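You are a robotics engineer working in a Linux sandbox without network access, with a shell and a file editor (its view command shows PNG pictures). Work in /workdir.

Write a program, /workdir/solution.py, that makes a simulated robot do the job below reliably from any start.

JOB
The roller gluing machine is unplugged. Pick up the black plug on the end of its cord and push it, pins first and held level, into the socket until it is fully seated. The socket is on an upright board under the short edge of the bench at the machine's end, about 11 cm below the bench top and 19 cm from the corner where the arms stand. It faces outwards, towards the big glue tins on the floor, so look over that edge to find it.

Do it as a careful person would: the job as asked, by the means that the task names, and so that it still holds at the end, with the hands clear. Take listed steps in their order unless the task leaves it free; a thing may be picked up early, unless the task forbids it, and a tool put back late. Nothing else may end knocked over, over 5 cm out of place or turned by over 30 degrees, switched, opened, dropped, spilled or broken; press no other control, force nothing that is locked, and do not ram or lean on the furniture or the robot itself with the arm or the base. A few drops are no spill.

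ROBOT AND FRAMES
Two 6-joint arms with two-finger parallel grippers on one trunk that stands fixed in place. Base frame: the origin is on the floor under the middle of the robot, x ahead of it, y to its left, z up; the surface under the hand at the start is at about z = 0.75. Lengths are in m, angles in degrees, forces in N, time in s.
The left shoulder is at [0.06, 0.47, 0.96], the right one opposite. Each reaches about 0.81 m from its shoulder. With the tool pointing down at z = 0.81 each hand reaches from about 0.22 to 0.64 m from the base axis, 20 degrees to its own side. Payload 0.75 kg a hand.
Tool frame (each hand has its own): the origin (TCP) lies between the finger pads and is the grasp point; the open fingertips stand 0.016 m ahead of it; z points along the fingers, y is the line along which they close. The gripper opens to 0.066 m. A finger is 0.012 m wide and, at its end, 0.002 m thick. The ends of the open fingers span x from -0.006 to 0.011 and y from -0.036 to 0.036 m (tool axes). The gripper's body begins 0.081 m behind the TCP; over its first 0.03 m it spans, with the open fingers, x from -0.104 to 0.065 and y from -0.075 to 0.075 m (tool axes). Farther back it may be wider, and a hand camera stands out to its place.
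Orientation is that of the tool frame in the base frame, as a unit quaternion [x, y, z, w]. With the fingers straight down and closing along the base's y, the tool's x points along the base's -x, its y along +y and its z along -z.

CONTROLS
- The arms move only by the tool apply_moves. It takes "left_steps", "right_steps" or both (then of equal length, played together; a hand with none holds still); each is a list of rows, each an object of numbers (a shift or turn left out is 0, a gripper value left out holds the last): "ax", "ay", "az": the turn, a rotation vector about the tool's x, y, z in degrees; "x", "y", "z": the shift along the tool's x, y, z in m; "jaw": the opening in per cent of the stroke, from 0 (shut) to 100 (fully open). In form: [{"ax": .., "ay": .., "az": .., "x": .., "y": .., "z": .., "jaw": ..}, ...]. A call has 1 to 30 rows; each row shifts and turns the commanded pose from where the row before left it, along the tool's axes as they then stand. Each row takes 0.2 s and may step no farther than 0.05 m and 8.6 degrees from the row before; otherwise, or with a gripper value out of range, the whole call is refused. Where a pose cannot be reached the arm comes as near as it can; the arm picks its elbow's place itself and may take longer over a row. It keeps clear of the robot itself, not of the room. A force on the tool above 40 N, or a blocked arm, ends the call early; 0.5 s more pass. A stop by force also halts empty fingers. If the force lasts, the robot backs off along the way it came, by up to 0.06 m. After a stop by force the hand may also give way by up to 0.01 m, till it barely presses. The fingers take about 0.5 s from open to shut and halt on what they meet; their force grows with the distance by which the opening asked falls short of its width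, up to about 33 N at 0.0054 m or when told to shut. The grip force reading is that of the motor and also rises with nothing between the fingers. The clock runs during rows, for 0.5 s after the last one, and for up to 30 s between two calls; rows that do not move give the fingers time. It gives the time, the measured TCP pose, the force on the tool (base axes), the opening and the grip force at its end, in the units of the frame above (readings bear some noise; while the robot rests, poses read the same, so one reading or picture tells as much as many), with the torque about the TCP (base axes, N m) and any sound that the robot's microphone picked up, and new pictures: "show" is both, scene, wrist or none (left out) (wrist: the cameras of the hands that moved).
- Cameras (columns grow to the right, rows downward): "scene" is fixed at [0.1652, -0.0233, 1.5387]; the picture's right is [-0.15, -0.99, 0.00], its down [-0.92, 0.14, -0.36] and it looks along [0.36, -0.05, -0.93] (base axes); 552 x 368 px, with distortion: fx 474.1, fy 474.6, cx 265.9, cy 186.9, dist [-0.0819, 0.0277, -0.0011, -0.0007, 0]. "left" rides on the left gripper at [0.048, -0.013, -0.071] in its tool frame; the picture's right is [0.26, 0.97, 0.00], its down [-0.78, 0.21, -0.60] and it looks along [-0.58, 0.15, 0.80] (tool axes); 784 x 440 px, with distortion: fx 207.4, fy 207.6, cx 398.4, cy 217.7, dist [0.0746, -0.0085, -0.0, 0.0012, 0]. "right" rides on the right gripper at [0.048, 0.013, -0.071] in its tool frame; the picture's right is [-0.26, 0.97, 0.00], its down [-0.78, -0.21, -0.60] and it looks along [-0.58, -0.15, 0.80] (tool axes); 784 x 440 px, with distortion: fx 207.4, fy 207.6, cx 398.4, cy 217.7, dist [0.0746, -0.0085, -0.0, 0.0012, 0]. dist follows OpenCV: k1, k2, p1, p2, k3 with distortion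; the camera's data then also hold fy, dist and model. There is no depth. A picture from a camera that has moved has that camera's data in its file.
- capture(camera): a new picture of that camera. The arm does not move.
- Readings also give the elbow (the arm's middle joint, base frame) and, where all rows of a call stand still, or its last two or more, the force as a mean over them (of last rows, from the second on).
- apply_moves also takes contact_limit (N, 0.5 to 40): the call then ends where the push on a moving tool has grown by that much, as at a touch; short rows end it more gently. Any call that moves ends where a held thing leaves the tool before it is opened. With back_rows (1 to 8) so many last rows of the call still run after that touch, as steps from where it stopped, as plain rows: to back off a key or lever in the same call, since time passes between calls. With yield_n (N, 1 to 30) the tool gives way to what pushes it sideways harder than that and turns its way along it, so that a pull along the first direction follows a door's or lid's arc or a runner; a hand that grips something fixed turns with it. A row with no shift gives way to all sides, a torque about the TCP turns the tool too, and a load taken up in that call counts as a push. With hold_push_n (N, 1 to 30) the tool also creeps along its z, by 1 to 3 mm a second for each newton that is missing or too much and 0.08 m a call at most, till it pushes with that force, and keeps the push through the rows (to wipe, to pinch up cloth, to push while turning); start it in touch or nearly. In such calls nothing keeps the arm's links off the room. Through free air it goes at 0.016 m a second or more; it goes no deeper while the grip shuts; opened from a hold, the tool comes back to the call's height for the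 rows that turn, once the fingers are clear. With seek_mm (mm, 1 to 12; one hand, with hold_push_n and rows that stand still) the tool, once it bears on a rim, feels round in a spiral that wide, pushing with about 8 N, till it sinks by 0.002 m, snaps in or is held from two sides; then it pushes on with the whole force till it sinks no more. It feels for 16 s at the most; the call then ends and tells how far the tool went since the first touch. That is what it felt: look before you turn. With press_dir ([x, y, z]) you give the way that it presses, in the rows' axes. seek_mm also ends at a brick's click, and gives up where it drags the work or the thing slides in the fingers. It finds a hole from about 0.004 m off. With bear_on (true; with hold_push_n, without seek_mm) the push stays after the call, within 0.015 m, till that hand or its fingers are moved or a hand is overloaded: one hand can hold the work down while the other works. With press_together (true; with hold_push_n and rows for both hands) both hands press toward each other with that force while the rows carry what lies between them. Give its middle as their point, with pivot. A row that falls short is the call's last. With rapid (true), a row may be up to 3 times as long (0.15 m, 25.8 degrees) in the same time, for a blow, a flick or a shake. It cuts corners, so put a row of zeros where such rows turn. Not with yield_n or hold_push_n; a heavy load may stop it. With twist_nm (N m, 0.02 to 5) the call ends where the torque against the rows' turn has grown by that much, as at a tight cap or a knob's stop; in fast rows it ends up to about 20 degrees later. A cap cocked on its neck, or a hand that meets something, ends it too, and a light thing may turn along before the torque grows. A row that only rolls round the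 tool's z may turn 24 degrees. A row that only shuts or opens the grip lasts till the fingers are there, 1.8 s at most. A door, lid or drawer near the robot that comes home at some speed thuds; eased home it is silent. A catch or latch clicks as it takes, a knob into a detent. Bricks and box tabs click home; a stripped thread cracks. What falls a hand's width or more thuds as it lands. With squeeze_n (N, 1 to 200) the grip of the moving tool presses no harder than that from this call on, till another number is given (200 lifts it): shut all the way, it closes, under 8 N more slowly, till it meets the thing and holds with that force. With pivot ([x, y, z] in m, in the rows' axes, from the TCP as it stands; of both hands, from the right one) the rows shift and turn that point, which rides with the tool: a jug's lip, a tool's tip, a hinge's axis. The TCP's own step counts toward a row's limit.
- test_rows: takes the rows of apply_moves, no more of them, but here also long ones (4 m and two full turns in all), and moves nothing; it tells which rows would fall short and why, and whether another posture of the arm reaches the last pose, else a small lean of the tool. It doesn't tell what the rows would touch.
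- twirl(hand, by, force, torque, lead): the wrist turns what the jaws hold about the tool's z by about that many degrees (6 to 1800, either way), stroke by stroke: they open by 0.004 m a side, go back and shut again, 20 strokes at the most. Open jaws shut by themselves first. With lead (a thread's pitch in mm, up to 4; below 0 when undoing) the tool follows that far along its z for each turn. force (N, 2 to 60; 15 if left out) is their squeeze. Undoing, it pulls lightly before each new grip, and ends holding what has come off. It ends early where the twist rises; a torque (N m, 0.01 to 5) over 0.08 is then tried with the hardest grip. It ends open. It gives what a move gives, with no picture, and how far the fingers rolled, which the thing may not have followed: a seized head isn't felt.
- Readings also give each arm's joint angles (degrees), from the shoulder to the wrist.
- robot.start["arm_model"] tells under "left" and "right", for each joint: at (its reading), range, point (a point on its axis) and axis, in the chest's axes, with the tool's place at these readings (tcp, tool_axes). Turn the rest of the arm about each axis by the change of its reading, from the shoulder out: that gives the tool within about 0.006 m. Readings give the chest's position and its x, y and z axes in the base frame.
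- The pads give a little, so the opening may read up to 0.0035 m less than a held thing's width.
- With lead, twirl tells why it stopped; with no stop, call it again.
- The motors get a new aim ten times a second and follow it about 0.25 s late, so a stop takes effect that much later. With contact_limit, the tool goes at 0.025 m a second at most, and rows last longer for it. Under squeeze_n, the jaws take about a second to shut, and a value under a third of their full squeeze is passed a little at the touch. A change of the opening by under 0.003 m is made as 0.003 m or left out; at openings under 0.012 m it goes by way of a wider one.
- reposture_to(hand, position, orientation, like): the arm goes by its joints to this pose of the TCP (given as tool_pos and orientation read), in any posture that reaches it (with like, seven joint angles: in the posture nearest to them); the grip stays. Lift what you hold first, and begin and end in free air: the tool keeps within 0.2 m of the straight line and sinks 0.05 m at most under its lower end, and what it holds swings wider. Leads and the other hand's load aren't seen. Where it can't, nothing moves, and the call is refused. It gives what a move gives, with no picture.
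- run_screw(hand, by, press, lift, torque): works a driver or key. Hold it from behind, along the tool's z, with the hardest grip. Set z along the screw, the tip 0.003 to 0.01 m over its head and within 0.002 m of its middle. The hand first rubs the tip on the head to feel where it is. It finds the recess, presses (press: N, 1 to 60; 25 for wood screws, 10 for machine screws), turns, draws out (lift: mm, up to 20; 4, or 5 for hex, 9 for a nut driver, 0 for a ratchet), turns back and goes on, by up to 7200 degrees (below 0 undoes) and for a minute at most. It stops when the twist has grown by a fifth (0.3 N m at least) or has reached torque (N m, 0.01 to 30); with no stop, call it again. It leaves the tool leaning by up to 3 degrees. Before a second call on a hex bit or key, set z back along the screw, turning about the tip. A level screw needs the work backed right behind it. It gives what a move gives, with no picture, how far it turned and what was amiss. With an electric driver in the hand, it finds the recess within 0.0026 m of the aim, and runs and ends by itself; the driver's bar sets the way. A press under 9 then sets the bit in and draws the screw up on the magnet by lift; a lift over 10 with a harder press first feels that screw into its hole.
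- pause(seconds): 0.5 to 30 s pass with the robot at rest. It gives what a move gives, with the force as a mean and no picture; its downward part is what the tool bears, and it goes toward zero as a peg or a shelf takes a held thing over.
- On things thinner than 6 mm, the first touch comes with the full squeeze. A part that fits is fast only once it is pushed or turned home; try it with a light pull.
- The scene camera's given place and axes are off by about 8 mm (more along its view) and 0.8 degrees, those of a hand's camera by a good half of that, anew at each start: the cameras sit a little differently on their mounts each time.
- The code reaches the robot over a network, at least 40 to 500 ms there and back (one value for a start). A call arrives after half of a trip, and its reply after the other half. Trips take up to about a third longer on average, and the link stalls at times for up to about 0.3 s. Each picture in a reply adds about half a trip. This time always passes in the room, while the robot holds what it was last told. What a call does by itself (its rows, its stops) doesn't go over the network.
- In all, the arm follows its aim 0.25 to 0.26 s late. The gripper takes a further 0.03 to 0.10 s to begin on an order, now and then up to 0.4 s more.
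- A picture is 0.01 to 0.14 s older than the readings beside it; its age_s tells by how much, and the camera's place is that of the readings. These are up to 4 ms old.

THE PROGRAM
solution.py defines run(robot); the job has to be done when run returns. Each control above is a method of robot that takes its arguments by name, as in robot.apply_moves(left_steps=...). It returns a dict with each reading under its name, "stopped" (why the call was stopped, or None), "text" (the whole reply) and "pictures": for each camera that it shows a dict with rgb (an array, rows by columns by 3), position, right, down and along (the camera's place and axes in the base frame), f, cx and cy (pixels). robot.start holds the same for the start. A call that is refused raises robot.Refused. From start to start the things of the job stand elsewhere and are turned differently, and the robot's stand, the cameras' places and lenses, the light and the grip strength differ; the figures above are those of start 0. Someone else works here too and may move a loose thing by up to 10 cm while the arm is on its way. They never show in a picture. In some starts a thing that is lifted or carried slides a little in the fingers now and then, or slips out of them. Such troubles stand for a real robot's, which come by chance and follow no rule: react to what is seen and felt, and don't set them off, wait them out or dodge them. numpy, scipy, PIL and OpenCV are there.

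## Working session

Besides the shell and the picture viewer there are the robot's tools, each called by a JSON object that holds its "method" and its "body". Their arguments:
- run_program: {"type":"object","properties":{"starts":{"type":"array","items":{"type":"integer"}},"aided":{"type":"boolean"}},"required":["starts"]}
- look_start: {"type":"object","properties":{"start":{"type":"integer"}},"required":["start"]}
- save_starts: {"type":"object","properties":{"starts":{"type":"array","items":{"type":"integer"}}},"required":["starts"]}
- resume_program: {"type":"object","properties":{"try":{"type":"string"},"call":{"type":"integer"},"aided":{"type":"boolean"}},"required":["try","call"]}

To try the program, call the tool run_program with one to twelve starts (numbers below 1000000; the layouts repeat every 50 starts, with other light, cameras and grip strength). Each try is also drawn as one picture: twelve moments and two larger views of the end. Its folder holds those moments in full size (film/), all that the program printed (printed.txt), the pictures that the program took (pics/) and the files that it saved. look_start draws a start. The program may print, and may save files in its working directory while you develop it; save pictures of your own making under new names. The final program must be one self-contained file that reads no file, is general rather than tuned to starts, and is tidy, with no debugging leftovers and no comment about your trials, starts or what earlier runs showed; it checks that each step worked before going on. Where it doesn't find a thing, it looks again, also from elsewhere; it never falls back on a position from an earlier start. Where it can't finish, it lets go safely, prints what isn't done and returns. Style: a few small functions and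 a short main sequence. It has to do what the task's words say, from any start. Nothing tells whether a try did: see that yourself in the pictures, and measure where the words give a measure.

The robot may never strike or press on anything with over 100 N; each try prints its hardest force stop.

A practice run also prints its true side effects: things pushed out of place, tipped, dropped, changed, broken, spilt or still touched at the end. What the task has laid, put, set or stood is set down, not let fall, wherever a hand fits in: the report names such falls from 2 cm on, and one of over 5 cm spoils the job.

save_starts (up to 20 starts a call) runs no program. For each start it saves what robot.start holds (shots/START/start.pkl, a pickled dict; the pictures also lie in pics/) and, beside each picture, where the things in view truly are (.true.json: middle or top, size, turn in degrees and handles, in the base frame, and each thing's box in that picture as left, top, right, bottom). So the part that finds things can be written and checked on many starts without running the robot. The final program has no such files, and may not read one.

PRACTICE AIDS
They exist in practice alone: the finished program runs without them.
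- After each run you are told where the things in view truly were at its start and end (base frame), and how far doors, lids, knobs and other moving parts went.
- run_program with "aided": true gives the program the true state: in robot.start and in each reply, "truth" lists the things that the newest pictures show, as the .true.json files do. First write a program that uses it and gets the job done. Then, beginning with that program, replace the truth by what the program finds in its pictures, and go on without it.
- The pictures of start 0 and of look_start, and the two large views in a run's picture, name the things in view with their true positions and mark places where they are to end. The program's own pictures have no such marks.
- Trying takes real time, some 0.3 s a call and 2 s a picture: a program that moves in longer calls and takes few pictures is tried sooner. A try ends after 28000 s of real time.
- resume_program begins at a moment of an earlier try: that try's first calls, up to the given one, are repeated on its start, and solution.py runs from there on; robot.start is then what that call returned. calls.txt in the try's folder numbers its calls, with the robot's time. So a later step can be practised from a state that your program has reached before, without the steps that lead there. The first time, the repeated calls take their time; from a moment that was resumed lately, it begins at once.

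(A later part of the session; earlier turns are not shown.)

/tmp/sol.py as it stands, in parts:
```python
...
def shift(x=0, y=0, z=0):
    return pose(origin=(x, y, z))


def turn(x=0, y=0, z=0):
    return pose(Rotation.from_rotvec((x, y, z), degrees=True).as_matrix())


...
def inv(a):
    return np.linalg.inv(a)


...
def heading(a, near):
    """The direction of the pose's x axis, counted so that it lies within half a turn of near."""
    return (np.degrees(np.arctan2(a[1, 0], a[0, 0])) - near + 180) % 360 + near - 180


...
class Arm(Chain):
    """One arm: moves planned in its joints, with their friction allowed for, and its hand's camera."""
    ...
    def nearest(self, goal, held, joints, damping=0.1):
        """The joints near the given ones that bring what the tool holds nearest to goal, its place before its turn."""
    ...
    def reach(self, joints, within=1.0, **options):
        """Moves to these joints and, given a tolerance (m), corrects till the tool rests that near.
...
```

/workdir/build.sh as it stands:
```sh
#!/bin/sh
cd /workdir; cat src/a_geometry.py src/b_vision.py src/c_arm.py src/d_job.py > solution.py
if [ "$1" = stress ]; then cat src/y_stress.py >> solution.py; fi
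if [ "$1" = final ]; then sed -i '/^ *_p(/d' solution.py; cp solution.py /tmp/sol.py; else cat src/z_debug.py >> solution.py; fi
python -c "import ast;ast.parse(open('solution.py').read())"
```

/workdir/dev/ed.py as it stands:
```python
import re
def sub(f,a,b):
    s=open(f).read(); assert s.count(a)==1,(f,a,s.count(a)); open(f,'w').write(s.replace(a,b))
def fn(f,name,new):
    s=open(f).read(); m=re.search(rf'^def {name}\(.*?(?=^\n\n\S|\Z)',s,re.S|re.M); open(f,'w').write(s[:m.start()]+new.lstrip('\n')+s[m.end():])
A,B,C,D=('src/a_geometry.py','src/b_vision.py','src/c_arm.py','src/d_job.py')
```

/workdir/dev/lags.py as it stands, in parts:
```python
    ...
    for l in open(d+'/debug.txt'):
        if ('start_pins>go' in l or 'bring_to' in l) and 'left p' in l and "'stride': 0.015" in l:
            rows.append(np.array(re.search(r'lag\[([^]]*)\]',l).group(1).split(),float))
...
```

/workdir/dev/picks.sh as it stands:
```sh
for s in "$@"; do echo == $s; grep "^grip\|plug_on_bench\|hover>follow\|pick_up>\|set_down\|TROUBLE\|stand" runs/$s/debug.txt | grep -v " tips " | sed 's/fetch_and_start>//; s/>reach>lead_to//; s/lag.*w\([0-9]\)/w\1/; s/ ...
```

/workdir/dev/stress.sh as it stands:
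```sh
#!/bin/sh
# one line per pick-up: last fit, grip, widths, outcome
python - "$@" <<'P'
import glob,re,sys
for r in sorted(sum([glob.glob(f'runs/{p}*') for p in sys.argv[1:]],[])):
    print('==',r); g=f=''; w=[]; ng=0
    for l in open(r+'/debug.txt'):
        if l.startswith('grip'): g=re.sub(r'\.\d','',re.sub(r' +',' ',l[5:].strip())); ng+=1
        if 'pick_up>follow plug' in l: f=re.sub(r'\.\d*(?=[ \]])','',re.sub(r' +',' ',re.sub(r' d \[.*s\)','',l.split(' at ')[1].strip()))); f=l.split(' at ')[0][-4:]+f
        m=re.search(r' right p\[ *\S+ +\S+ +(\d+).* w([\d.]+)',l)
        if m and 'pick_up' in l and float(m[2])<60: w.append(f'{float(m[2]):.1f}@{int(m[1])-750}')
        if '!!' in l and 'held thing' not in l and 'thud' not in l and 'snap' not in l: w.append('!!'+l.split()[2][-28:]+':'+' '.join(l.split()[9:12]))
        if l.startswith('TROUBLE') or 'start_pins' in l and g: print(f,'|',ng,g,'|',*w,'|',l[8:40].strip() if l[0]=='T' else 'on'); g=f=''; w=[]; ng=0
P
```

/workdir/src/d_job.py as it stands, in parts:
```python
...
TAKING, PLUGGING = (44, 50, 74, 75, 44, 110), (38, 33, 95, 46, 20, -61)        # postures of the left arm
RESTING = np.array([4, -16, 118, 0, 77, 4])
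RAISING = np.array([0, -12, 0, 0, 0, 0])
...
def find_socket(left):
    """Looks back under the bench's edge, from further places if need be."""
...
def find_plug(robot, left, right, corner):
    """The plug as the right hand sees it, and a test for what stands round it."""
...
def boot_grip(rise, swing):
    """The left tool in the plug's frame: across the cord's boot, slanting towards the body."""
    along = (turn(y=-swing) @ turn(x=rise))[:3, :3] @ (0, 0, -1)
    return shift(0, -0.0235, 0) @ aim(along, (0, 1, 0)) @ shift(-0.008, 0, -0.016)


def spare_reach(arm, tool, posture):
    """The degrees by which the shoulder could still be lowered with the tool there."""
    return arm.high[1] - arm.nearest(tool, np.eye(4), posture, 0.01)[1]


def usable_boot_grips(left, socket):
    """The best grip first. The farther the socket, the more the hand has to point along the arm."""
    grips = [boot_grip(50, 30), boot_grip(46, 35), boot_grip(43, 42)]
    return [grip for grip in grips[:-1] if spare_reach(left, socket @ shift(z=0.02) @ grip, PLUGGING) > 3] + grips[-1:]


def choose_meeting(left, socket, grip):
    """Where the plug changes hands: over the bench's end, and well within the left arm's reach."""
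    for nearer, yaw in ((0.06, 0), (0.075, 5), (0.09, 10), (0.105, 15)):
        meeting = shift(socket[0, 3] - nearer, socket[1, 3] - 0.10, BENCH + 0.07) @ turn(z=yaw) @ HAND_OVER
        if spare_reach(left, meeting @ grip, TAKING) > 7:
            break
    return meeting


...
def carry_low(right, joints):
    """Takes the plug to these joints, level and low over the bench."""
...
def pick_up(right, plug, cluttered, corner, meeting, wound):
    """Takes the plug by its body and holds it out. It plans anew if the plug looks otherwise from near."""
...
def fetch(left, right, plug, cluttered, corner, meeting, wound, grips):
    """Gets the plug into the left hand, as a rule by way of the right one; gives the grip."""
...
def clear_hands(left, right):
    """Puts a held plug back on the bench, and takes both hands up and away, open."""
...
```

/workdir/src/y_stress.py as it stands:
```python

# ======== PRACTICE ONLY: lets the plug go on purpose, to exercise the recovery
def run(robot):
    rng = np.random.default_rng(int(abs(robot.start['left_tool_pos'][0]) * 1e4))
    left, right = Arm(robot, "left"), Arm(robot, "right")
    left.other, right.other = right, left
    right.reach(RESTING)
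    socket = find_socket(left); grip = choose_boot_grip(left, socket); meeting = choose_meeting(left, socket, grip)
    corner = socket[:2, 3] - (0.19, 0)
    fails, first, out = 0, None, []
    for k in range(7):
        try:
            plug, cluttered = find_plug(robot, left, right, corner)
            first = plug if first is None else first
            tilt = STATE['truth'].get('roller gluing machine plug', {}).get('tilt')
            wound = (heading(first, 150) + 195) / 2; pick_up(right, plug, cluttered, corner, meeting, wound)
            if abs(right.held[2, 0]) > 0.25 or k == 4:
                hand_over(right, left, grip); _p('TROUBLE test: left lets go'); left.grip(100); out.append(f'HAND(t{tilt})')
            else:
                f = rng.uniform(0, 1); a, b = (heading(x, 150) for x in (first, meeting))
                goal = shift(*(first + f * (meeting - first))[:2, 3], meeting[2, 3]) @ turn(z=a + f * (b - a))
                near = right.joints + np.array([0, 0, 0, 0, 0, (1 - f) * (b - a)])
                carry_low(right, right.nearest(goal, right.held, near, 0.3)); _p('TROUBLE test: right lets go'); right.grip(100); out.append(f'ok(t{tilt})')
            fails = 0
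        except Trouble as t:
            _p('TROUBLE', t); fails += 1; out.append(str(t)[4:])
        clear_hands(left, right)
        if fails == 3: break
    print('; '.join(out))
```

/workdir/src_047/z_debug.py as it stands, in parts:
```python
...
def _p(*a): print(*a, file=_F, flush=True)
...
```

{"method": "run_program", "body": {"starts": [3,53,103,108]}}

```text
start 3: the program ran to its end; ended at 126 s after 66 calls; force stops 0; side effects: none; picture: runs/050_start3/film.png
truly, at the start (base frame, m): roller gluing machine plug middle [0.443, -0.06, 0.766], turned -55.0 degrees; socket middle [0.48, -0.002, 0.64], turned -180.0 degrees; wooden mallet middle [0.744, -0.316, 0.804], turned 151.0 degrees; roller gluing machine cord middle [0.576, 0.002, 0.661]; tangle of rubber bands middle [0.665, -0.12, 0.769], turned 105.0 degrees
truly, at the end (base frame, m): roller gluing machine plug middle [0.48, 0.012, 0.64], turned 0.0 degrees; socket middle [0.48, -0.002, 0.64], turned -180.0 degrees; roller gluing machine cord middle [0.601, 0.007, 0.578]; tangle of rubber bands middle [0.665, -0.12, 0.769], turned 105.0 degrees; tangle of rubber bands middle [0.723, -0.105, 0.769], turned 105.0 degrees; white work tray middle [0.615, -0.385, 0.765], turned 90.0 degrees; batch card middle [0.602, -0.57, 0.759], turned 99.0 degrees; glued block of batch cards middle [0.598, -0.575, 0.755], turned 92.0 degrees; tangle of rubber bands middle [0.687, -0.204, 0.769], turned 105.0 degrees; wooden mallet middle [0.744, -0.316, 0.804], turned 151.0 degrees; rubber band tin middle [0.716, -0.195, 0.769], turned 105.0 degrees; rubber stamp middle [0.595, -0.7, 0.79], turned 90.0 degrees
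The plug is seated in the socket.

start 53: the program ran to its end; ended at 135 s after 88 calls; force stops 0; side effects: none; picture: runs/050_start53/film.png
truly, at the start (base frame, m): roller gluing machine plug middle [0.443, -0.06, 0.766], turned -55.0 degrees; socket middle [0.48, -0.002, 0.64], turned -180.0 degrees; roller gluing machine cord middle [0.576, 0.002, 0.661]
truly, at the end (base frame, m): roller gluing machine plug middle [0.48, 0.012, 0.64], turned 0.0 degrees; socket middle [0.48, -0.002, 0.64], turned -180.0 degrees; roller gluing machine cord middle [0.601, 0.007, 0.578]; tangle of rubber bands middle [0.665, -0.12, 0.769], turned 105.0 degrees; tangle of rubber bands middle [0.723, -0.105, 0.769], turned 105.0 degrees; white work tray middle [0.615, -0.385, 0.765], turned 90.0 degrees; batch card middle [0.602, -0.57, 0.759], turned 99.0 degrees; glued block of batch cards middle [0.598, -0.575, 0.755], turned 92.0 degrees; wooden mallet middle [0.744, -0.316, 0.804], turned 151.0 degrees; rubber band tin middle [0.716, -0.195, 0.769], turned 105.0 degrees
The plug is seated in the socket.

start 103: the program ran to its end; ended at 126 s after 75 calls; force stops 0; side effects: none; picture: runs/050_start103/film.png
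truly, at the start (base frame, m): roller gluing machine plug middle [0.443, -0.06, 0.766], turned -55.0 degrees; socket middle [0.48, -0.002, 0.64], turned -180.0 degrees; wooden mallet middle [0.744, -0.316, 0.804], turned 151.0 degrees; tangle of rubber bands middle [0.665, -0.12, 0.769], turned 105.0 degrees; white work tray middle [0.615, -0.385, 0.765], turned 90.0 degrees; tangle of rubber bands middle [0.687, -0.204, 0.769], turned 105.0 degrees; tangle of rubber bands middle [0.709, -0.285, 0.769], turned 105.0 degrees; rubber band tin middle [0.716, -0.195, 0.769], turned 105.0 degrees; tangle of rubber bands middle [0.723, -0.105, 0.769], turned 105.0 degrees; tangle of rubber bands middle [0.745, -0.187, 0.769], turned 105.0 degrees; roller gluing machine cord middle [0.576, 0.002, 0.661]; tangle of rubber bands middle [0.767, -0.269, 0.769], turned 105.0 degrees; glue pot lid middle [0.77, -0.409, 0.834], turned 90.0 degrees
truly, at the end (base frame, m): roller gluing machine plug middle [0.48, 0.012, 0.64], turned 0.0 degrees; socket middle [0.48, -0.002, 0.64], turned -180.0 degrees; roller gluing machine cord middle [0.601, 0.007, 0.578]; tangle of rubber bands middle [0.665, -0.12, 0.769], turned 105.0 degrees; tangle of rubber bands middle [0.723, -0.105, 0.769], turned 105.0 degrees; white work tray middle [0.615, -0.385, 0.765], turned 90.0 degrees; batch card middle [0.602, -0.57, 0.759], turned 99.0 degrees; glued block of batch cards middle [0.598, -0.575, 0.755], turned 92.0 degrees; wooden mallet middle [0.744, -0.316, 0.804], turned 151.0 degrees; tangle of rubber bands middle [0.687, -0.204, 0.769], turned 105.0 degrees; rubber band tin middle [0.716, -0.195, 0.769], turned 105.0 degrees; rubber stamp middle [0.595, -0.7, 0.79], turned 90.0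 degrees; tangle of rubber bands middle [0.745, -0.187, 0.769], turned 105.0 degrees
The plug is seated in the socket.

start 108: the program ran to its end; ended at 125 s after 69 calls; force stops 0; side effects: none; picture: runs/050_start108/film.png
truly, at the start (base frame, m): roller gluing machine plug middle [0.396, -0.041, 0.766], turned -54.0 degrees; socket middle [0.48, -0.002, 0.64], turned -180.0 degrees; wooden mallet middle [0.744, -0.316, 0.804], turned 151.0 degrees; white work tray middle [0.615, -0.385, 0.765], turned 90.0 degrees; tangle of rubber bands middle [0.665, -0.12, 0.769], turned 105.0 degrees; tangle of rubber bands middle [0.687, -0.204, 0.769], turned 105.0 degrees; tangle of rubber bands middle [0.709, -0.285, 0.769], turned 105.0 degrees; rubber band tin middle [0.716, -0.195, 0.769], turned 105.0 degrees; tangle of rubber bands middle [0.723, -0.105, 0.769], turned 105.0 degrees; tangle of rubber bands middle [0.745, -0.187, 0.769], turned 105.0 degrees; roller gluing machine cord middle [0.558, 0.003, 0.661]; tangle of rubber bands middle [0.767, -0.269, 0.769], turned 105.0 degrees
truly, at the end (base frame, m): roller gluing machine plug middle [0.48, 0.012, 0.64], turned 1.0 degrees; socket middle [0.48, -0.002, 0.64], turned -180.0 degrees; roller gluing machine cord middle [0.602, 0.001, 0.575]; tangle of rubber bands middle [0.665, -0.12, 0.769], turned 105.0 degrees; tangle of rubber bands middle [0.723, -0.105, 0.769], turned 105.0 degrees; white work tray middle [0.615, -0.385, 0.765], turned 90.0 degrees; batch card middle [0.602, -0.57, 0.759], turned 99.0 degrees; glued block of batch cards middle [0.598, -0.575, 0.755], turned 92.0 degrees; wooden mallet middle [0.744, -0.316, 0.804], turned 151.0 degrees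; tangle of rubber bands middle [0.687, -0.204, 0.769], turned 105.0 degrees; rubber band tin middle [0.716, -0.195, 0.769], turned 105.0 degrees; rubber stamp middle [0.595, -0.7, 0.79], turned 90.0 degrees; tangle of rubber bands middle [0.745, -0.187, 0.769], turned 105.0 degrees
The plug is seated in the socket.
```

```bash
cd /workdir && cp -r src src_050 && grep -h DIRECT runs/050*/debug.txt; cat src/a_geometry.py src/b_vision.py src/c_arm.py src/d_job.py > solution.py; cat >> solution.py <<'E'


# ======== PRACTICE ONLY: exercises the fallback branches
_direct, _n = direct_grip, []
def direct_grip(left, plug, cluttered, grips):
    _n.append(1)
    return None if len(_n) == 1 else _direct(left, plug, cluttered, grips[::-1])
E
cat src/z_debug.py >> solution.py
```

```text
DIRECT [ 58.4  57.1  51.2 -11.1  46.7 -53.5]
DIRECT [ 61.   53.7  55.8 -10.2  53.9 -41.8]
DIRECT [ 58.   58.3  48.5  -8.3  49.5 -54.9]
DIRECT [ 58.4  57.   51.4 -11.   46.7 -53.4]
```

{"method": "run_program", "body": {"starts": [3,8,153], "aided": true}}

```text
start 3: the program ran to its end; ended at 203 s after 97 calls; force stops 0; side effects: none; picture: runs/051_start3/film.png
truly, at the start (base frame, m): roller gluing machine plug middle [0.443, -0.06, 0.766], turned -55.0 degrees; socket middle [0.48, -0.002, 0.64], turned -180.0 degrees; wooden mallet middle [0.744, -0.316, 0.804], turned 151.0 degrees; roller gluing machine cord middle [0.576, 0.002, 0.661]; tangle of rubber bands middle [0.665, -0.12, 0.769], turned 105.0 degrees
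truly, at the end (base frame, m): roller gluing machine plug middle [0.48, 0.012, 0.64], turned 0.0 degrees; socket middle [0.48, -0.002, 0.64], turned -180.0 degrees; roller gluing machine cord middle [0.601, 0.007, 0.578]; tangle of rubber bands middle [0.665, -0.12, 0.769], turned 105.0 degrees; tangle of rubber bands middle [0.723, -0.105, 0.769], turned 105.0 degrees; white work tray middle [0.615, -0.385, 0.765], turned 90.0 degrees; batch card middle [0.602, -0.57, 0.759], turned 99.0 degrees; glued block of batch cards middle [0.598, -0.575, 0.755], turned 92.0 degrees; tangle of rubber bands middle [0.687, -0.204, 0.769], turned 105.0 degrees; wooden mallet middle [0.744, -0.316, 0.804], turned 151.0 degrees; rubber band tin middle [0.716, -0.195, 0.769], turned 105.0 degrees; rubber stamp middle [0.595, -0.7, 0.79], turned 90.0 degrees
Once more: the plug had to be put within better reach.
The plug is seated in the socket.

start 8: the program ran to its end; ended at 194 s after 94 calls; force stops 0; side effects: none; picture: runs/051_start8/film.png
truly, at the start (base frame, m): roller gluing machine plug middle [0.396, -0.041, 0.766], turned -54.0 degrees; socket middle [0.48, -0.002, 0.64], turned -180.0 degrees; roller gluing machine cord middle [0.558, 0.003, 0.661]; wooden mallet middle [0.744, -0.316, 0.804], turned 151.0 degrees; tangle of rubber bands middle [0.665, -0.12, 0.769], turned 105.0 degrees
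truly, at the end (base frame, m): roller gluing machine plug middle [0.48, 0.012, 0.64], turned 1.0 degrees; socket middle [0.48, -0.002, 0.64], turned -180.0 degrees; roller gluing machine cord middle [0.601, 0.001, 0.576]; tangle of rubber bands middle [0.665, -0.12, 0.769], turned 105.0 degrees; tangle of rubber bands middle [0.723, -0.105, 0.769], turned 105.0 degrees; white work tray middle [0.615, -0.385, 0.765], turned 90.0 degrees; batch card middle [0.602, -0.57, 0.759], turned 99.0 degrees; glued block of batch cards middle [0.598, -0.575, 0.755], turned 92.0 degrees; wooden mallet middle [0.744, -0.316, 0.804], turned 151.0 degrees; tangle of rubber bands middle [0.687, -0.204, 0.769], turned 105.0 degrees; rubber band tin middle [0.716, -0.195, 0.769], turned 105.0 degrees; rubber stamp middle [0.595, -0.7, 0.79], turned 90.0 degrees; tangle of rubber bands middle [0.745, -0.187, 0.769], turned 105.0 degrees
Once more: the plug had to be put within better reach.
The plug is seated in the socket.

start 153: the program ran to its end; ended at 373 s after 234 calls; force stops 0; side effects: none; picture: runs/051_start153/film.png
truly, at the start (base frame, m): roller gluing machine plug middle [0.443, -0.06, 0.766], turned -55.0 degrees; socket middle [0.48, -0.002, 0.64], turned -180.0 degrees; wooden mallet middle [0.744, -0.316, 0.804], turned 151.0 degrees; tangle of rubber bands middle [0.665, -0.12, 0.769], turned 105.0 degrees
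truly, at the end (base frame, m): roller gluing machine plug middle [0.48, 0.012, 0.64], turned 0.0 degrees; socket middle [0.48, -0.002, 0.64], turned -180.0 degrees; roller gluing machine cord middle [0.601, 0.007, 0.578]; tangle of rubber bands middle [0.723, -0.105, 0.769], turned 105.0 degrees; white work tray middle [0.615, -0.385, 0.765], turned 90.0 degrees; batch card middle [0.602, -0.57, 0.759], turned 99.0 degrees; glued block of batch cards middle [0.598, -0.575, 0.755], turned 92.0 degrees; wooden mallet middle [0.744, -0.316, 0.804], turned 151.0 degrees; rubber band tin middle [0.716, -0.195, 0.769], turned 105.0 degrees; rubber stamp middle [0.595, -0.7, 0.79], turned 90.0 degrees
Once more: the plug had to be put within better reach.
Once more: the plug was not carried.
The plug is seated in the socket.
```

```bash
cd /workdir && sh dev/stress.sh 051; grep -n "start_pins\|DIRECT\|   tips\|force \|held \|TROUBLE\|!!" runs/051_start153/debug.txt | grep -v "plug 0\.\|socket 0\." | sed 's/fetch_and_start>//; s/start_pins>//; s/>reach>lead_to//; s/lag.*w\([0-9]\)/w\1/; s/{.*//; s/  */ /g; s/ F\[.*//' | cut -c1-160 | head -150
```

```text
== runs/051_start153
0.82[449 -59 772] [-54 -49 -2] T[443 -60 766] y-55 t45 | 1 lean -60 side -0 flip 1 [ 48 48. 71 -6 49 -164] [ 53 34 91 -9 40 -150] False | 35.0@25 35.0@58 35.0@50 35.0@52 35.0@53 | the plug had to be put within be
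 | 0  | | the plug was not carried
== runs/051_start3
0.74[450 -58 771] [-54 -46 -2] T[443 -60 766] y-55 t45 | 1 lean -60 side -0 flip -1 [47 48 71 -4. 47 11] [52 35 90 -8 41. 28] False | 35.1@25 35.0@59 35.0@53 35.0@53 34.9@57 | the plug had to be put within be
== runs/051_start8
0.74[402 -38 768] [-55 -45 -11] T[396 -41 766] y-54 t45 | 1 lean -60 side 12 flip 1 [ 52 44 79 -3 43. -158] [ 51 32 96 -0 34 -148] False | 37.0@21 37.0@59 37.0@52 37.0@52 37.0@53 | the plug had to be put within be
13:DIRECT None
29:TROUBLE the plug had to be put within better reach
52:DIRECT [ 59.8 46. 75.9 9.5 24.6 -86. ]
72: held [-0.6 -1.4 -1. -0.2 -1. -0.3]
73: c52 reach>lead_to left p[368.2 -80.5 868.2] q[ 59.4 41.6 69.7 7.3 36.3 -85.2] w9.9
74: !! 53 reach>lead_to>drive stopped in row 9 (left hand): the held thing left the tool; the commanded pose is now the measured one None []
75: c53 reach>lead_to left p[415.3 -37.9 906.3] q[ 49.5 32.8 86.8 57.3 20.8 -97.6] w0.0
76:TROUBLE the plug was not carried
97:DIRECT [ 56.2 57.7 51.1 0.7 39.8 -66.5]
117: held [-2.5 3.2 -0.1 -0.4 -3.4 1.6]
118: c85 reach>lead_to left p[440.9 -97.8 876.4] q[ 56.4 53.7 45.2 -1.1 47.6 -70.2] w9.9
119: c86 reach>lead_to left p[486.3 76.2 912.8] q[ 39.9 24.6 102.4 101. 8.3 -110.2] w9.5
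121: held [-3.7 3.4 0.8 1.8 3.8 4.1]
122: c88 go left p[479.6 105.5 724.3] q[ 38. 47.9 103.8 157.7 22.6 -163.7] w9.5
126: tips [ -4. -39.5 62.5 -1.8 3.4 3.7] T61/92
127: c90 go left p[475.1 75. 695.7] q[ 42.5 54. 97.6 171.2 21.6 -172.9] w9.5
131: tips [-7.6 -9.8 31. -1.4 1.4 3.2] T30/91
132: c92 go left p[478.6 58.2 687.9] q[ 43.7 56.6 93.2 172.8 20. -173.7] w9.5
136: tips [-4.5 -2.1 14.1 -1.4 1.3 3. ] T13/92
137: c94 line_up>go left p[481.4 51.5 685. ] q[ 43.8 57.8 91.2 170.8 19.7 -173.9] w9.5
141: tips [-2.4 1.5 8.1 -0.8 3.6 2. ] T7/91
142: c96 line_up>go left p[482.1 45.7 686. ] q[ 44.2 58.2 90.2 171.5 19.4 -174.2] w9.5
146: tips [-1.5 0.1 1.9 -1.1 3.3 1.7] T1/91
147: c98 line_up>go left p[482.7 43.4 685.2] q[ 44.4 58.5 89.5 172.1 19. -174.7] w9.5
151: tips [-0.4 0.9 -0.4 -1.2 3.3 1.6] T-1/91
152: c100 slide_in>urge>press left p[483.6 43.3 685.5] q[ 44.4 58.5 89.3 172.3 18.6 -174.7] w9.5
153: force 3
157: tips [-0.3 0.8 -0.2 -0.9 3.8 1.7] T-1/91
158: c102 slide_in>urge>press left p[484.8 42.3 686.4] q[ 44.3 58.6 89. 171.6 18.5 -173.9] w9.5
159: force 5
163: tips [-0. 0.5 -0. 0.6 4.9 2.7] T-1/89
164: c104 slide_in>urge>press left p[484.9 38.3 689. ] q[ 44.6 58.8 88.9 172.3 20. -174.6] w9.5
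165: force 7
169: tips [-0.8 -0.6 -2.5 3.2 6.9 2.9] T-4/86
170: c106 go left p[482.5 55.6 689.5] q[ 43.8 57.6 93.2 175.1 24.3 -173.7] w9.5
171: c107 go left p[480.7 103.1 726.5] q[ 40.1 49.5 105.8 174.8 31.6 -173.9] w9.5
175: tips [ 0.3 -43.5 57.6 -3.5 0.4 1. ] T56/94
176: c109 go left p[481.3 73.8 699.8] q[ 42.5 55. 98. 175.3 27.4 -174.3] w9.5
180: tips [ -1.2 -14.8 28.6 -2.2 2. 2. ] T27/92
181: c111 go left p[483.4 57.8 690.3] q[ 43.6 57.5 93.7 175.4 25.2 -174.4] w9.5
185: tips [ 0.6 -4.7 12.3 -1.8 3.4 2.3] T11/92
186: c113 line_up>go left p[483.9 51.3 686.4] q[ 43.9 58.6 91.9 174.8 24.4 -174.4] w9.5
190: tips [ 0.5 -0.1 6.3 -1.6 4.5 2.1] T5/92
191: c115 line_up>go left p[484.1 47.7 685.5] q[ 44.2 59. 91.1 174.7 23.9 -174.2] w9.5
195: tips [ 0.4 -0.5 3. -1.6 4.6 2.2] T2/92
196: c117 line_up>go left p[485. 45.4 686.4] q[ 44.2 59.1 90.6 174.3 23.6 -174. ] w9.5
200: tips [ 1.1 -1. 0.7 -1.8 4.9 1.9] T-1/92
201: c119 slide_in>urge>press left p[483.5 43.4 686.2] q[ 44.6 59.2 90.5 175.2 23.6 -174.5] w9.5
202: force 3
206: tips [-0.8 -0.7 -1.3 -1.7 5.3 2. ] T-2/92
207: c121 slide_in>urge>press left p[483.1 42.6 686.7] q[ 44.6 59.2 90.5 174.7 23.8 -174.6] w9.5
208: force 5
212: tips [-0.8 -0.6 -1.7 -0.9 5.3 1.8] T-3/91
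213: c123 slide_in>urge>press left p[482.5 40.2 688.3] q[ 44.7 59.2 90.5 174.5 24.5 -174.8] w9.5
214: force 7
218: tips [-1.4 -0.7 -2.4 1.8 6. 1.7] T-4/88
219: c125 go left p[482.8 57.8 686.1] q[ 43.5 58.5 93.7 175.3 27.4 -172.6] w9.5
220: c126 go left p[479.7 105.3 727.5] q[ 40. 49.4 106.6 175. 33.1 -173.8] w9.5
224: tips [ -1.4 -44. 59.2 -3.4 1.1 1.3] T58/94
225: c128 go left p[481.8 75.8 698.7] q[ 42.3 55.5 98.5 175.5 29.7 -174.1] w9.5
229: tips [ -1.2 -13.8 30.2 -2.6 2.8 2.3] T29/93
230: c130 go left p[484.6 59.9 690. ] q[ 43.3 57.9 94.1 175.5 27. -173.9] w9.5
234: tips [ 0.7 -4.9 14.2 -2.1 4.4 2.8] T13/93
235: c132 line_up>go left p[485.5 53.1 684.6] q[ 43.5 59.3 92.2 173.8 27. -174.3] w9.1
239: tips [-1.2 1.2 8.4 -1.2 10.2 2.7] T7/92
240: c134 line_up>go left p[488.6 48.8 686.8] q[ 43.5 59.7 91.2 173.2 27.3 -174. ] w9.1
244: tips [ 1.7 -1.8 3.7 -2. 10.7 1.9] T3/92
245: c136 line_up>go left p[487.9 46.6 685.7] q[ 43.8 60. 90.8 174.1 27. -174.7] w9.1
249: tips [ 0.5 -0.2 2. -1.7 11.1 1.7] T1/92
250: c138 line_up>go left p[490.1 44.5 686.1] q[ 43.8 60.2 89.9 173.6 26.2 -174.1] w9.1
254: tips [ 1.1 -0.1 1. -0.8 13. 3.2] T0/91
255: c140 line_up>go left p[489.8 42. 685.9] q[ 44. 60.6 89.7 174.1 27.2 -174.4] w9.1
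259: tips [-0. -0.5 -1.6 -0.7 15. 3.5] T-3/91
260: c142 slide_in>urge>press left p[486.4 41.4 687.3] q[ 44. 60.7 90.7 173.3 30.1 -174.3] w9.5
261: force 3
265: tips [-1.3 -0.7 -1.7 0.6 13.3 1.8] T-3/89
266: c144 slide_in>urge>press left p[485.7 41.1 687.2] q[ 44.2 61.1 91. 174.1 32.1 -174.9] w9.5
267: force 5
271: tips [-1. -0.6 -2.2 1. 12.6 1.3] T-4/89
272: c146 slide_in>urge>press left p[485.2 40.9 687.5] q[ 44.1 61.6 91.2 173.8 34.2 -174.8] w9.5
273: force 7
277: tips [-1. -0.4 -2.5 1.7 12.2 1. ] T-4/88
278: c148 go left p[485.3 60.4 684.6] q[ 43. 61. 94.6 175.3 36.9 -170.9] w9.5
279: c149 go left p[481.6 105.7 725.5] q[ 39.7 52.1 107.1 175.2 41.9 -171.2] w9.5
283: tips [ 2.9 -45.4 56.3 -7.8 0.2 1.3] T55/99
284: c151 go left p[481.7 74.4 699.4] q[ 42.3 56.3 98.9 175.3 33.4 -174.3] w9.5
288: tips [ -2.2 -14.7 27.5 -3.2 5.5 2.3] T27/94
289: c153 go left p[485.5 60.1 688.8] q[ 43.2 58.8 94.3 175.5 30.2 -173.8] w9.5
293: tips [ 0.3 -4.3 13.3 -2.9 6.6 3.5] T12/94
294: c155 line_up>go left p[484.6 52. 683.8] q[ 43.5 60.1 92.5 173.5 29.8 -174.2] w9.5
298: tips [-1.4 1.5 6.4 -2.1 9.2 2.3] T5/93
299: c157 line_up>go left p[485.6 48. 685.4] q[ 43.7 60.1 91.7 173.7 29.1 -174.3] w9.5
303: tips [-0.3 -0.3 2.8 -2.2 9.2 2.2] T2/93
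304: c159 line_up>go left p[486.7 44. 685.3] q[ 43.9 60.5 90.7 173.4 28.8 -174.2] w9.5
308: tips [ 0. -0.2 -1.2 -2.2 10.5 2. ] T-3/92
309: c161 slide_in>urge>press left p[486.5 42.3 685.6] q[ 44.1 60.5 90.4 173.6 28.3 -174.2] w9.5
310: force 3
314: tips [-0.3 -0.2 -2.6 -2.1 10.5 2.2] T-4/92
315: c163 slide_in>urge>press left p[485.7 41.7 685.7] q[ 44.2 60.6 90.5 173.8 28.6 -174.8] w9.5
316: force 5
320: tips [-0.4 -0.1 -3.2 -1.7 10.5 1.5] T-4/92
321: c165 slide_in>urge>press left p[485.3 41.1 685.8] q[ 44.2 60.6 90.5 173.6 28.6 -174.8] w9.5
322: force 7
326: tips [-0.3 -0. -3.6 -1.8 9.9 0.9] T-4/92
327: c167 slide_in>urge>press left p[485.2 41.1 685.8] q[ 44.2 60.5 90.5 173.2 28.5 -174.5] w9.5
328: force 9
332: tips [-0.3 -0. -3.6 -1.9 9.8 0.7] T-5/92
333: c169 slide_in>urge>press left p[485. 41.6 685.2] q[ 44.3 60.5 90.5 174.2 28.3 -175.3] w9.5
334: force 11
338: tips [ 0. 0.1 -3.8 -2.8 9.1 0.1] T-5/93
339: c171 slide_in>urge>press left p[484.4 42.2 683.8] q[ 44.4 60.3 90.4 174.1 27. -174.9] w9.5
340: force 13
344: tips [-0.2 0.3 -3.9 -4.3 8.5 -0.4] T-5/94
345: c173 slide_in>urge>press left p[484.7 41.4 684. ] q[ 44.5 59.8 89.7 173.9 23.8 -174.8] w9.5
346: force 15
350: tips [-0.5 0.4 -3.9 -4.2 8.6 -0.2] T-5/94
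351: c175 slide_in>urge>press left p[484.1 40.6 683.9] q[ 44.6 59.4 89.1 173.6 21.2 -174.3] w9.5
352: force 18
356: tips [-0.7 0.3 -4.3 -3.8 7.1 0.3] T-5/94
357: c177 slide_in>urge>press left p[486.4 45.1 685.1] q[ 44.1 58.7 89. 172.1 18.5 -173.7] w9.5
358: force -3
362: tips [ 2. -0.2 1.7 -1.8 5.8 1. ] T1/92
363: c179 go left p[486.2 59.1 683.1] q[ 43.4 57.7 91.2 174.5 18.2 -173.6] w9.5
364: c180 go left p[482. 102.7 725.6] q[ 40.2 47.8 103.3 173. 20.7 -173.6] w9.5
368: tips [ -2.2 -40.6 60.6 -0.3 1.7 3.4] T60/91
369: c182 go left p[484.1 73.3 700.7] q[ 42.5 54.3 96.6 175.2 22.5 -174.2] w9.5
373: tips [ -0.3 -15.9 28.8 -2.1 3.3 2.6] T28/93
374: c184 go left p[486. 58.5 691.1] q[ 43.4 57. 92.8 175.3 21.7 -173.5] w9.5
378: tips [ 1.8 -6.3 13.5 -2.5 3.8 2.7] T13/93
379: c186 line_up>go left p[486.1 51.4 684.9] q[ 43.7 58.5 90.8 173.3 21.5 -173.8] w9.5
383: tips [ 0.6 0.9 7.4 -1.4 6.5 1.7] T7/92
384: c188 line_up>go left p[485.9 47. 684.6] q[ 44. 58.9 90. 173.3 20.9 -174. ] w9.5
388: tips [ 0.7 0.6 3.3 -1.5 6.7 1.5] T2/92
389: c190 line_up>go left p[486.1 45.2 684.5] q[ 44.2 59. 89.5 173.9 20.6 -174.5] w9.5
393: tips [ 0.8 0.8 1.4 -1.7 6.6 1.3] T0/92
394: c192 line_up>go left p[487.7 43.7 684.9] q[ 44.3 59.1 88.9 174.7 20. -175.1] w9.5
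398: tips [ 1.2 0.7 0.9 -1. 7.6 2.1] T0/91
399: c194 line_up>go left p[488.2 43.4 684.8] q[ 44.2 59.3 88.8 173.5 20.2 -174. ] w9.5
403: tips [ 0.6 0.9 0.9 -0.8 8.9 2.8] T0/91
404: c196 line_up>go left p[488.5 43. 685.5] q[ 44.1 59.4 88.9 173.2 21.1 -174.1] w9.5
408: tips [ 0.4 0.6 1. -0.1 10.4 3.1] T0/90
409: c198 line_up>go left p[490.2 42.3 686.1] q[ 44.1 59.7 88.9 173.7 22.4 -174.2] w9.1
413: tips [ 0.4 0.2 1. 0.9 12. 4.5] T0/89
414: c200 line_up>go left p[489.8 40.1 686.5] q[ 44.2 60.3 89.1 174. 25.5 -174.2] w9.1
418: tips [-0.3 -0.7 -1.9 0.1 13.5 3.7] T-3/90
419: c202 slide_in>urge>press left p[485.5 40.9 686.5] q[ 44.3 60.4 90.5 173.8 28.3 -174.4] w9.5
420: force 3
424: tips [-1.6 -0.7 -2.1 -0.1 11.2 1.3] T-4/90
425: c204 slide_in>urge>press left p[483.7 39.6 686.5] q[ 44.5 60.5 90.7 174.1 29.1 -174.7] w9.5
426: force 5
```

```bash
cd /workdir && python - <<'E'
import glob,re,numpy as np
R=[]
for r in sorted(glob.glob('runs/0[45]*')):
    try: T=open(r+'/debug.txt').read()
    except: continue
    Q=np.array([[float(x) for x in m.split()] for m in re.findall(r'(?:line_up|urge)\S* left p\[[^\]]*\] q\[([^\]]*)\]',T)])
    P=np.array([[float(x) for x in m.split()] for m in re.findall(r'push>press\S* left p\[[^\]]*\] q\[([^\]]*)\]',T)])
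    if len(Q): R.append((Q[:,3].max(),r[5:],Q[-1].round(),len(re.findall(r'force 3\n',T)),P[-1].round() if len(P) else ''))
for r in sorted(R,key=lambda r:r[0]): print(*r)
E
```

```text
61.9 042_start79 [ 46.  68.  64.  54.  -2. -49.] 1 [ 45.  70.  65.  15.  -1. -40.]
63.0 041_start216 [ 38.  66.  65.  55.  23. -84.] 2 [  39.   68.   66.   61.   19. -106.]
64.9 042_start209 [ 46.  69.  62.  47.   7. -56.] 2 [ 47.  71.  64.  19.   0. -54.]
65.9 040_start200 [ 40.  64.  69.  54.  14. -74.] 2 [ 40.  66.  69.  54.  12. -95.]
76.9 048_start34 [ 41.  60.  80.  77.  19. -98.] 1 [  43.   62.   81.   89.   11. -125.]
78.2 041_start221 [ 45.  64.  71.  76.  13. -94.] 2 [  46.   66.   72.   74.    8. -108.]
78.5 048_start33 [ 35.  66.  68.  78.  24. -97.] 1 [  37.   67.   68.   70.   15. -102.]
81.5 044_start37 [ 32.  60.  78.  76.  22. -99.] 1 [  32.   62.   78.   78.   17. -118.]
83.6 048_start8 [  40.   60.   79.   83.   20. -114.] 1 [  42.   62.   81.   88.   13. -130.]
84.1 040_start206 [ 42.  59.  80.  79.  14. -95.] 1 [  41.   62.   79.   81.   14. -116.]
84.6 040_start201 [ 41.  59.  78.  69.  18. -92.] 3 [  42.   62.   79.   76.   12. -111.]
85.3 041_start222 [ 43.  60.  79.  76.  14. -98.] 1 [  43.   62.   80.   85.   13. -124.]
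90.3 041_start223 [  42.   58.   82.   82.   12. -104.] 1 [  42.   62.   81.   88.   13. -129.]
91.1 048_start37 [  31.   61.   79.   88.   23. -112.] 1 [  33.   63.   77.   76.   16. -115.]
91.3 041_start214 [  40.   60.   80.   90.   20. -113.] 1 [  42.   62.   81.   99.   13. -134.]
91.8 049_start53 [  40.   60.   80.   87.   20. -110.] 1 [  41.   62.   80.   90.   13. -127.]
92.8 042_start201 [  40.   60.   79.   83.   21. -107.] 1 [  42.   62.   80.   82.   13. -117.]
93.1 044_start34 [  40.   61.   80.   92.   23. -117.] 1 [  43.   62.   81.   93.   10. -128.]
93.5 041_start224 [  42.   59.   82.   89.   13. -106.] 2 [  42.   62.   80.   81.   11. -117.]
94.3 044_start30 [  41.   60.   82.   91.   17. -110.] 1 [  42.   62.   80.   88.   10. -122.]
94.5 049_start3 [  40.   60.   80.   86.   20. -109.] 1 [  42.   62.   80.   87.   12. -123.]
95.0 042_start215 [  42.   60.   80.   84.   17. -107.] 1 [  43.   62.   80.   83.   13. -123.]
98.2 041_start215 [  41.   61.   80.   90.   21. -117.] 3 [  43.   62.   80.   82.   12. -123.]
99.2 050_start108 [  42.   59.   82.   96.   14. -120.] 1 [  42.   62.   81.   93.   13. -136.]
100.4 042_start205 [  41.   59.   81.   96.   15. -106.] 1 [  40.   62.   79.   95.   15. -125.]
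100.6 049_start58 [  39.   61.   81.   98.   23. -128.] 1 [  43.   62.   81.   94.   12. -135.]
100.8 040_start213 [  37.   55.   91.   96.   16. -118.] 1 [  36.   58.   90.  104.   15. -145.]
102.0 042_start226 [  37.   56.   90.  102.   20. -121.] 1 [  38.   58.   89.  105.   15. -141.]
102.5 048_start30 [  41.   59.   82.   92.   17. -110.] 1 [  42.   62.   80.   87.   10. -122.]
102.5 049_start8 [  41.   59.   84.  102.   18. -129.] 1 [  42.   62.   82.  105.   13. -147.]
102.9 041_start218 [  34.   56.   89.   93.   21. -115.] 2 [  35.   58.   90.  105.   15. -140.]
108.1 041_start219 [  38.   61.   80.   98.   27. -122.] 3 [  41.   62.   79.  100.   16. -133.]
110.2 040_start210 [  47.   60.   82.  109.   17. -123.] 1 [  49.   61.   81.  109.    7. -134.]
111.4 042_start211 [  48.   60.   82.  111.   19. -128.] 1 [  50.   62.   80.  108.    9. -137.]
117.1 040_start204 [  38.   55.   92.  108.   15. -131.] 1 [  37.   58.   91.  106.   16. -149.]
119.4 042_start225 [  44.   57.   91.  118.   22. -136.] 1 [  45.   58.   90.  122.   14. -153.]
121.1 040_start212 [  44.   56.   93.  121.   20. -138.] 1 [  46.   58.   91.  122.   12. -153.]
121.6 040_start207 [  44.   57.   91.  119.   23. -136.] 2 [  46.   58.   89.  113.   14. -144.]
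125.8 040_start211 [  48.   61.   82.  120.   21. -137.] 4 [  50.   62.   80.  114.    8. -142.]
126.1 042_start220 [  44.   57.   95.  124.   24. -149.] 1 [  47.   58.   92.  126.   11. -161.]
127.2 042_start227 [  39.   69.   75.  125.   36. -144.] 3 [  45.   66.   72.  102.   10. -130.]
128.3 040_start202 [  38.   52.  102.  128.   24. -148.] 1 [  40.   55.  101.  139.   19. -174.]
130.3 042_start228 [  38.   52.  102.  127.   24. -151.] 1 [  40.   55.  101.  136.   18. -174.]
131.9 041_start220 [  42.   58.   97.  132.   32. -159.] 5 
134.3 050_start3 [  43.   59.   85.  132.   15. -144.] 1 [  42.   62.   82.  112.   13. -146.]
136.3 050_start53 [  43.   59.   84.  125.   14. -137.] 1 [  42.   62.   81.   94.   12. -129.]
137.5 050_start103 [  41.   60.   86.  131.   22. -147.] 1 [  41.   62.   81.  103.   14. -139.]
165.9 051_start8 [  46.   59.   87.  164.   14. -174.] 1 [  43.   62.   83.  109.   12. -150.]
174.5 051_start3 [  46.   58.   86.  171.   11. -172.] 1 [  42.   62.   82.  120.   12. -155.]
175.2 051_start153 [  45.   60.   89.  174.   21. -174.] 5 [  42.   62.   83.  122.   12. -156.]
```

```bash
cd /workdir && python - <<'E'
exec(open('dev/ed.py').read())
fn(D,'usable_boot_grips','''
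def usable_boot_grips(left, socket):
    """The best grip first. The farther the socket, the more the hand has to point along the arm;
    pointing more than that takes the wrist towards its stops."""
    grips = []
    for grip, spare in ((boot_grip(50, 30), 3), (boot_grip(46, 35), 3), (boot_grip(43, 42), -np.inf)):
        joints = left.nearest(socket @ shift(z=0.02), inv(grip), PLUGGING, 0.01)
        if joints[3] % 180 < 140 if grips else left.high[1] - joints[1] > spare:
            grips.append(grip)
    return grips
''')
sub(D,'''def spare_reach(arm, tool, posture):
    """The degrees by which the shoulder could still be lowered with the tool there."""
    return arm.high[1] - arm.nearest(tool, np.eye(4), posture, 0.01)[1]


''','')
sub(D,"        if spare_reach(left, meeting @ grip, TAKING) > 7:","        if left.high[1] - left.nearest(meeting, inv(grip), TAKING, 0.01)[1] > 7:")
open('src/y_stress.py','w').write('''

# ======== PRACTICE ONLY: lets the plug go on purpose, to exercise the recovery
def run(robot):
    rng = np.random.default_rng(int(abs(robot.start['left_tool_pos'][0]) * 1e4))
    left, right = Arm(robot, "left"), Arm(robot, "right")
    left.other, right.other = right, left
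    right.reach(RESTING)
    socket = find_socket(left); grips = usable_boot_grips(left, socket); meeting = choose_meeting(left, socket, grips[0])
    corner = socket[:2, 3] - (0.19, 0)
    fails, first, out = 0, None, []
    for k in range(7):
        try:
            plug, cluttered = find_plug(robot, left, right, corner)
            first = plug if first is None else first
            tilt = STATE['truth'].get('roller gluing machine plug', {}).get('tilt')
            wound = (heading(first, 150) + 195) / 2
            direct = direct_grip(left, plug, cluttered, grips)
            if direct or k in (2, 4) or abs(plug[2, 0]) > 0.25:
                fetch(left, right, plug, cluttered, corner, meeting, wound, grips)
                left.reach(left.joints + RAISING / 2, stride=0.02)
                past = left.nearest(shift(0, 0.07, 0.16) @ socket, left.held, PLUGGING, 0.01) + RAISING / 2
                f = rng.uniform(0, 0.3)
                left.reach(left.joints + f * (past - left.joints), stride=0.02)
                _p('TROUBLE test: left lets go'); left.grip(100); out.append(f'{"DIRECT" if direct else "HAND"}(t{tilt},f{f:.2f})')
            else:
                pick_up(right, plug, cluttered, corner, meeting, wound)
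                f = rng.uniform(0, 1); a, b = (heading(x, 150) for x in (first, meeting))
                goal = shift(*(first + f * (meeting - first))[:2, 3], meeting[2, 3]) @ turn(z=a + f * (b - a))
                near = right.joints + np.array([0, 0, 0, 0, 0, (1 - f) * (b - a)])
                carry_low(right, right.nearest(goal, right.held, near, 0.3)); _p('TROUBLE test: right lets go'); right.grip(100); out.append(f'ok(t{tilt})')
            fails = 0
        except Trouble as t:
            _p('TROUBLE', t); fails += 1; out.append(str(t)[4:])
        clear_hands(left, right)
        if fails == 3: break
    print('; '.join(out))
''')
E
./build.sh stress
```

```text
(no output)
```

{"method": "run_program", "body": {"starts": [20,9,3,15], "aided": true}}

```text
start 20: the program ran to its end; ended at 528 s after 265 calls; force stops 0; side effects: gluer plug was dropped, not set down; picture: runs/052_start20/film.png
truly, at the start (base frame, m): roller gluing machine plug middle [0.31, -0.077, 0.769], turned -84.0 degrees; socket middle [0.43, -0.002, 0.64], turned -180.0 degrees; wooden mallet middle [0.694, -0.316, 0.804], turned 151.0 degrees; white work tray middle [0.565, -0.385, 0.765], turned 90.0 degrees; tangle of rubber bands middle [0.637, -0.204, 0.769], turned 105.0 degrees; tangle of rubber bands middle [0.659, -0.285, 0.769], turned 105.0 degrees; tangle of rubber bands middle [0.615, -0.12, 0.769], turned 105.0 degrees; rubber band tin middle [0.666, -0.195, 0.769], turned 105.0 degrees; glue pot lid middle [0.72, -0.409, 0.834], turned 90.0 degrees; tangle of rubber bands middle [0.695, -0.187, 0.769], turned 105.0 degrees; tangle of rubber bands middle [0.717, -0.269, 0.769], turned 105.0 degrees; roller gluing machine cord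 middle [0.501, -0.002, 0.67]; tangle of rubber bands middle [0.673, -0.105, 0.769], turned 105.0 degrees; yellow glue pot middle [0.72, -0.409, 0.793], turned 90.0 degrees; yellow pull ring middle [0.671, -0.459, 0.752], turned 98.0 degrees; batch card middle [0.552, -0.57, 0.759], turned 99.0 degrees
truly, at the end (base frame, m): roller gluing machine plug middle [0.434, -0.097, 0.771], turned -68.0 degrees; socket middle [0.43, -0.002, 0.64], turned -180.0 degrees; white work tray middle [0.565, -0.385, 0.765], turned 90.0 degrees; batch card middle [0.552, -0.57, 0.759], turned 99.0 degrees; glued block of batch cards middle [0.548, -0.575, 0.755], turned 92.0 degrees; wooden mallet middle [0.694, -0.316, 0.804], turned 151.0 degrees; rubber stamp middle [0.545, -0.7, 0.79], turned 90.0 degrees; yellow pull ring middle [0.671, -0.459, 0.752], turned 98.0 degrees; glue pot lid middle [0.72, -0.409, 0.834], turned 90.0 degrees; tangle of rubber bands middle [0.659, -0.285, 0.769], turned 105.0 degrees; tally sheet middle [0.687, -0.557, 0.764], its own corners [[0.772, -0.627, 0.763], [0.781, -0.5, 0.764], [0.602, -0.487, 0.764], [0.593, -0.615, 0.763]], 100% lying open; yellow glue pot middle [0.72, -0.409, 0.793], turned 90.0 degrees
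ok(t30); plug left the right hand; HAND(t30,f0.04); plug left the right hand; HAND(t40,f0.12); ok(t34); HAND(t35,f0.01)

start 9: the program ran to its end; ended at 481 s after 258 calls; force stops 0; side effects: gluer plug was dropped, not set down; picture: runs/052_start9/film.png
truly, at the start (base frame, m): roller gluing machine plug middle [0.523, -0.135, 0.771], turned -85.0 degrees; socket middle [0.53, -0.052, 0.64], turned -180.0 degrees; wooden mallet middle [0.795, -0.366, 0.804], turned 151.0 degrees
truly, at the end (base frame, m): roller gluing machine plug middle [0.49, -0.11, 0.769], turned -122.0 degrees; socket middle [0.53, -0.052, 0.64], turned -180.0 degrees; white work tray middle [0.665, -0.435, 0.765], turned 90.0 degrees; wooden mallet middle [0.795, -0.366, 0.804], turned 151.0 degrees; batch card middle [0.652, -0.62, 0.759], turned 99.0 degrees; glued block of batch cards middle [0.648, -0.625, 0.755], turned 92.0 degrees
ok(t6); ok(t12); HAND(t13,f0.21); ok(t13); HAND(t9,f0.10); ok(t13); HAND(t13,f0.26)

start 3: the program ran to its end; ended at 517 s after 232 calls; force stops 0; side effects: none; picture: runs/052_start3/film.png
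truly, at the start (base frame, m): roller gluing machine plug middle [0.443, -0.06, 0.766], turned -55.0 degrees; socket middle [0.48, -0.002, 0.64], turned -180.0 degrees; wooden mallet middle [0.744, -0.316, 0.804], turned 151.0 degrees; roller gluing machine cord middle [0.576, 0.002, 0.661]; tangle of rubber bands middle [0.665, -0.12, 0.769], turned 105.0 degrees
truly, at the end (base frame, m): roller gluing machine plug middle [0.429, -0.075, 0.766], turned -75.0 degrees; white work tray middle [0.615, -0.385, 0.765], turned 90.0 degrees; batch card middle [0.602, -0.57, 0.759], turned 99.0 degrees; glued block of batch cards middle [0.598, -0.575, 0.755], turned 92.0 degrees; wooden mallet middle [0.744, -0.316, 0.804], turned 151.0 degrees; rubber stamp middle [0.595, -0.7, 0.79], turned 90.0 degrees
DIRECT(t45,f0.28); plug had to be put within better reach; DIRECT(t45,f0.28); DIRECT(t45,f0.26); DIRECT(t45,f0.06); plug had to be put within better reach; DIRECT(t45,f0.19)

start 15: the program ran to its end; ended at 619 s after 292 calls; force stops 0; side effects: gluer plug was dropped, not set down; picture: runs/052_start15/film.png
truly, at the start (base frame, m): roller gluing machine plug middle [0.377, -0.032, 0.769], turned 8.0 degrees; socket middle [0.48, -0.002, 0.64], turned -180.0 degrees; wooden mallet middle [0.744, -0.316, 0.804], turned 151.0 degrees
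truly, at the end (base frame, m): roller gluing machine plug middle [0.348, -0.085, 0.77], turned 143.0 degrees; white work tray middle [0.615, -0.385, 0.765], turned 90.0 degrees; batch card middle [0.602, -0.57, 0.759], turned 99.0 degrees; glued block of batch cards middle [0.598, -0.575, 0.755], turned 92.0 degrees; wooden mallet middle [0.744, -0.316, 0.804], turned 151.0 degrees; rubber stamp middle [0.595, -0.7, 0.79], turned 90.0 degrees
ok(t27); HAND(t49,f0.30); HAND(t3,f0.19); plug left the right hand; HAND(t2,f0.02); ok(t27); HAND(t60,f0.07)
```

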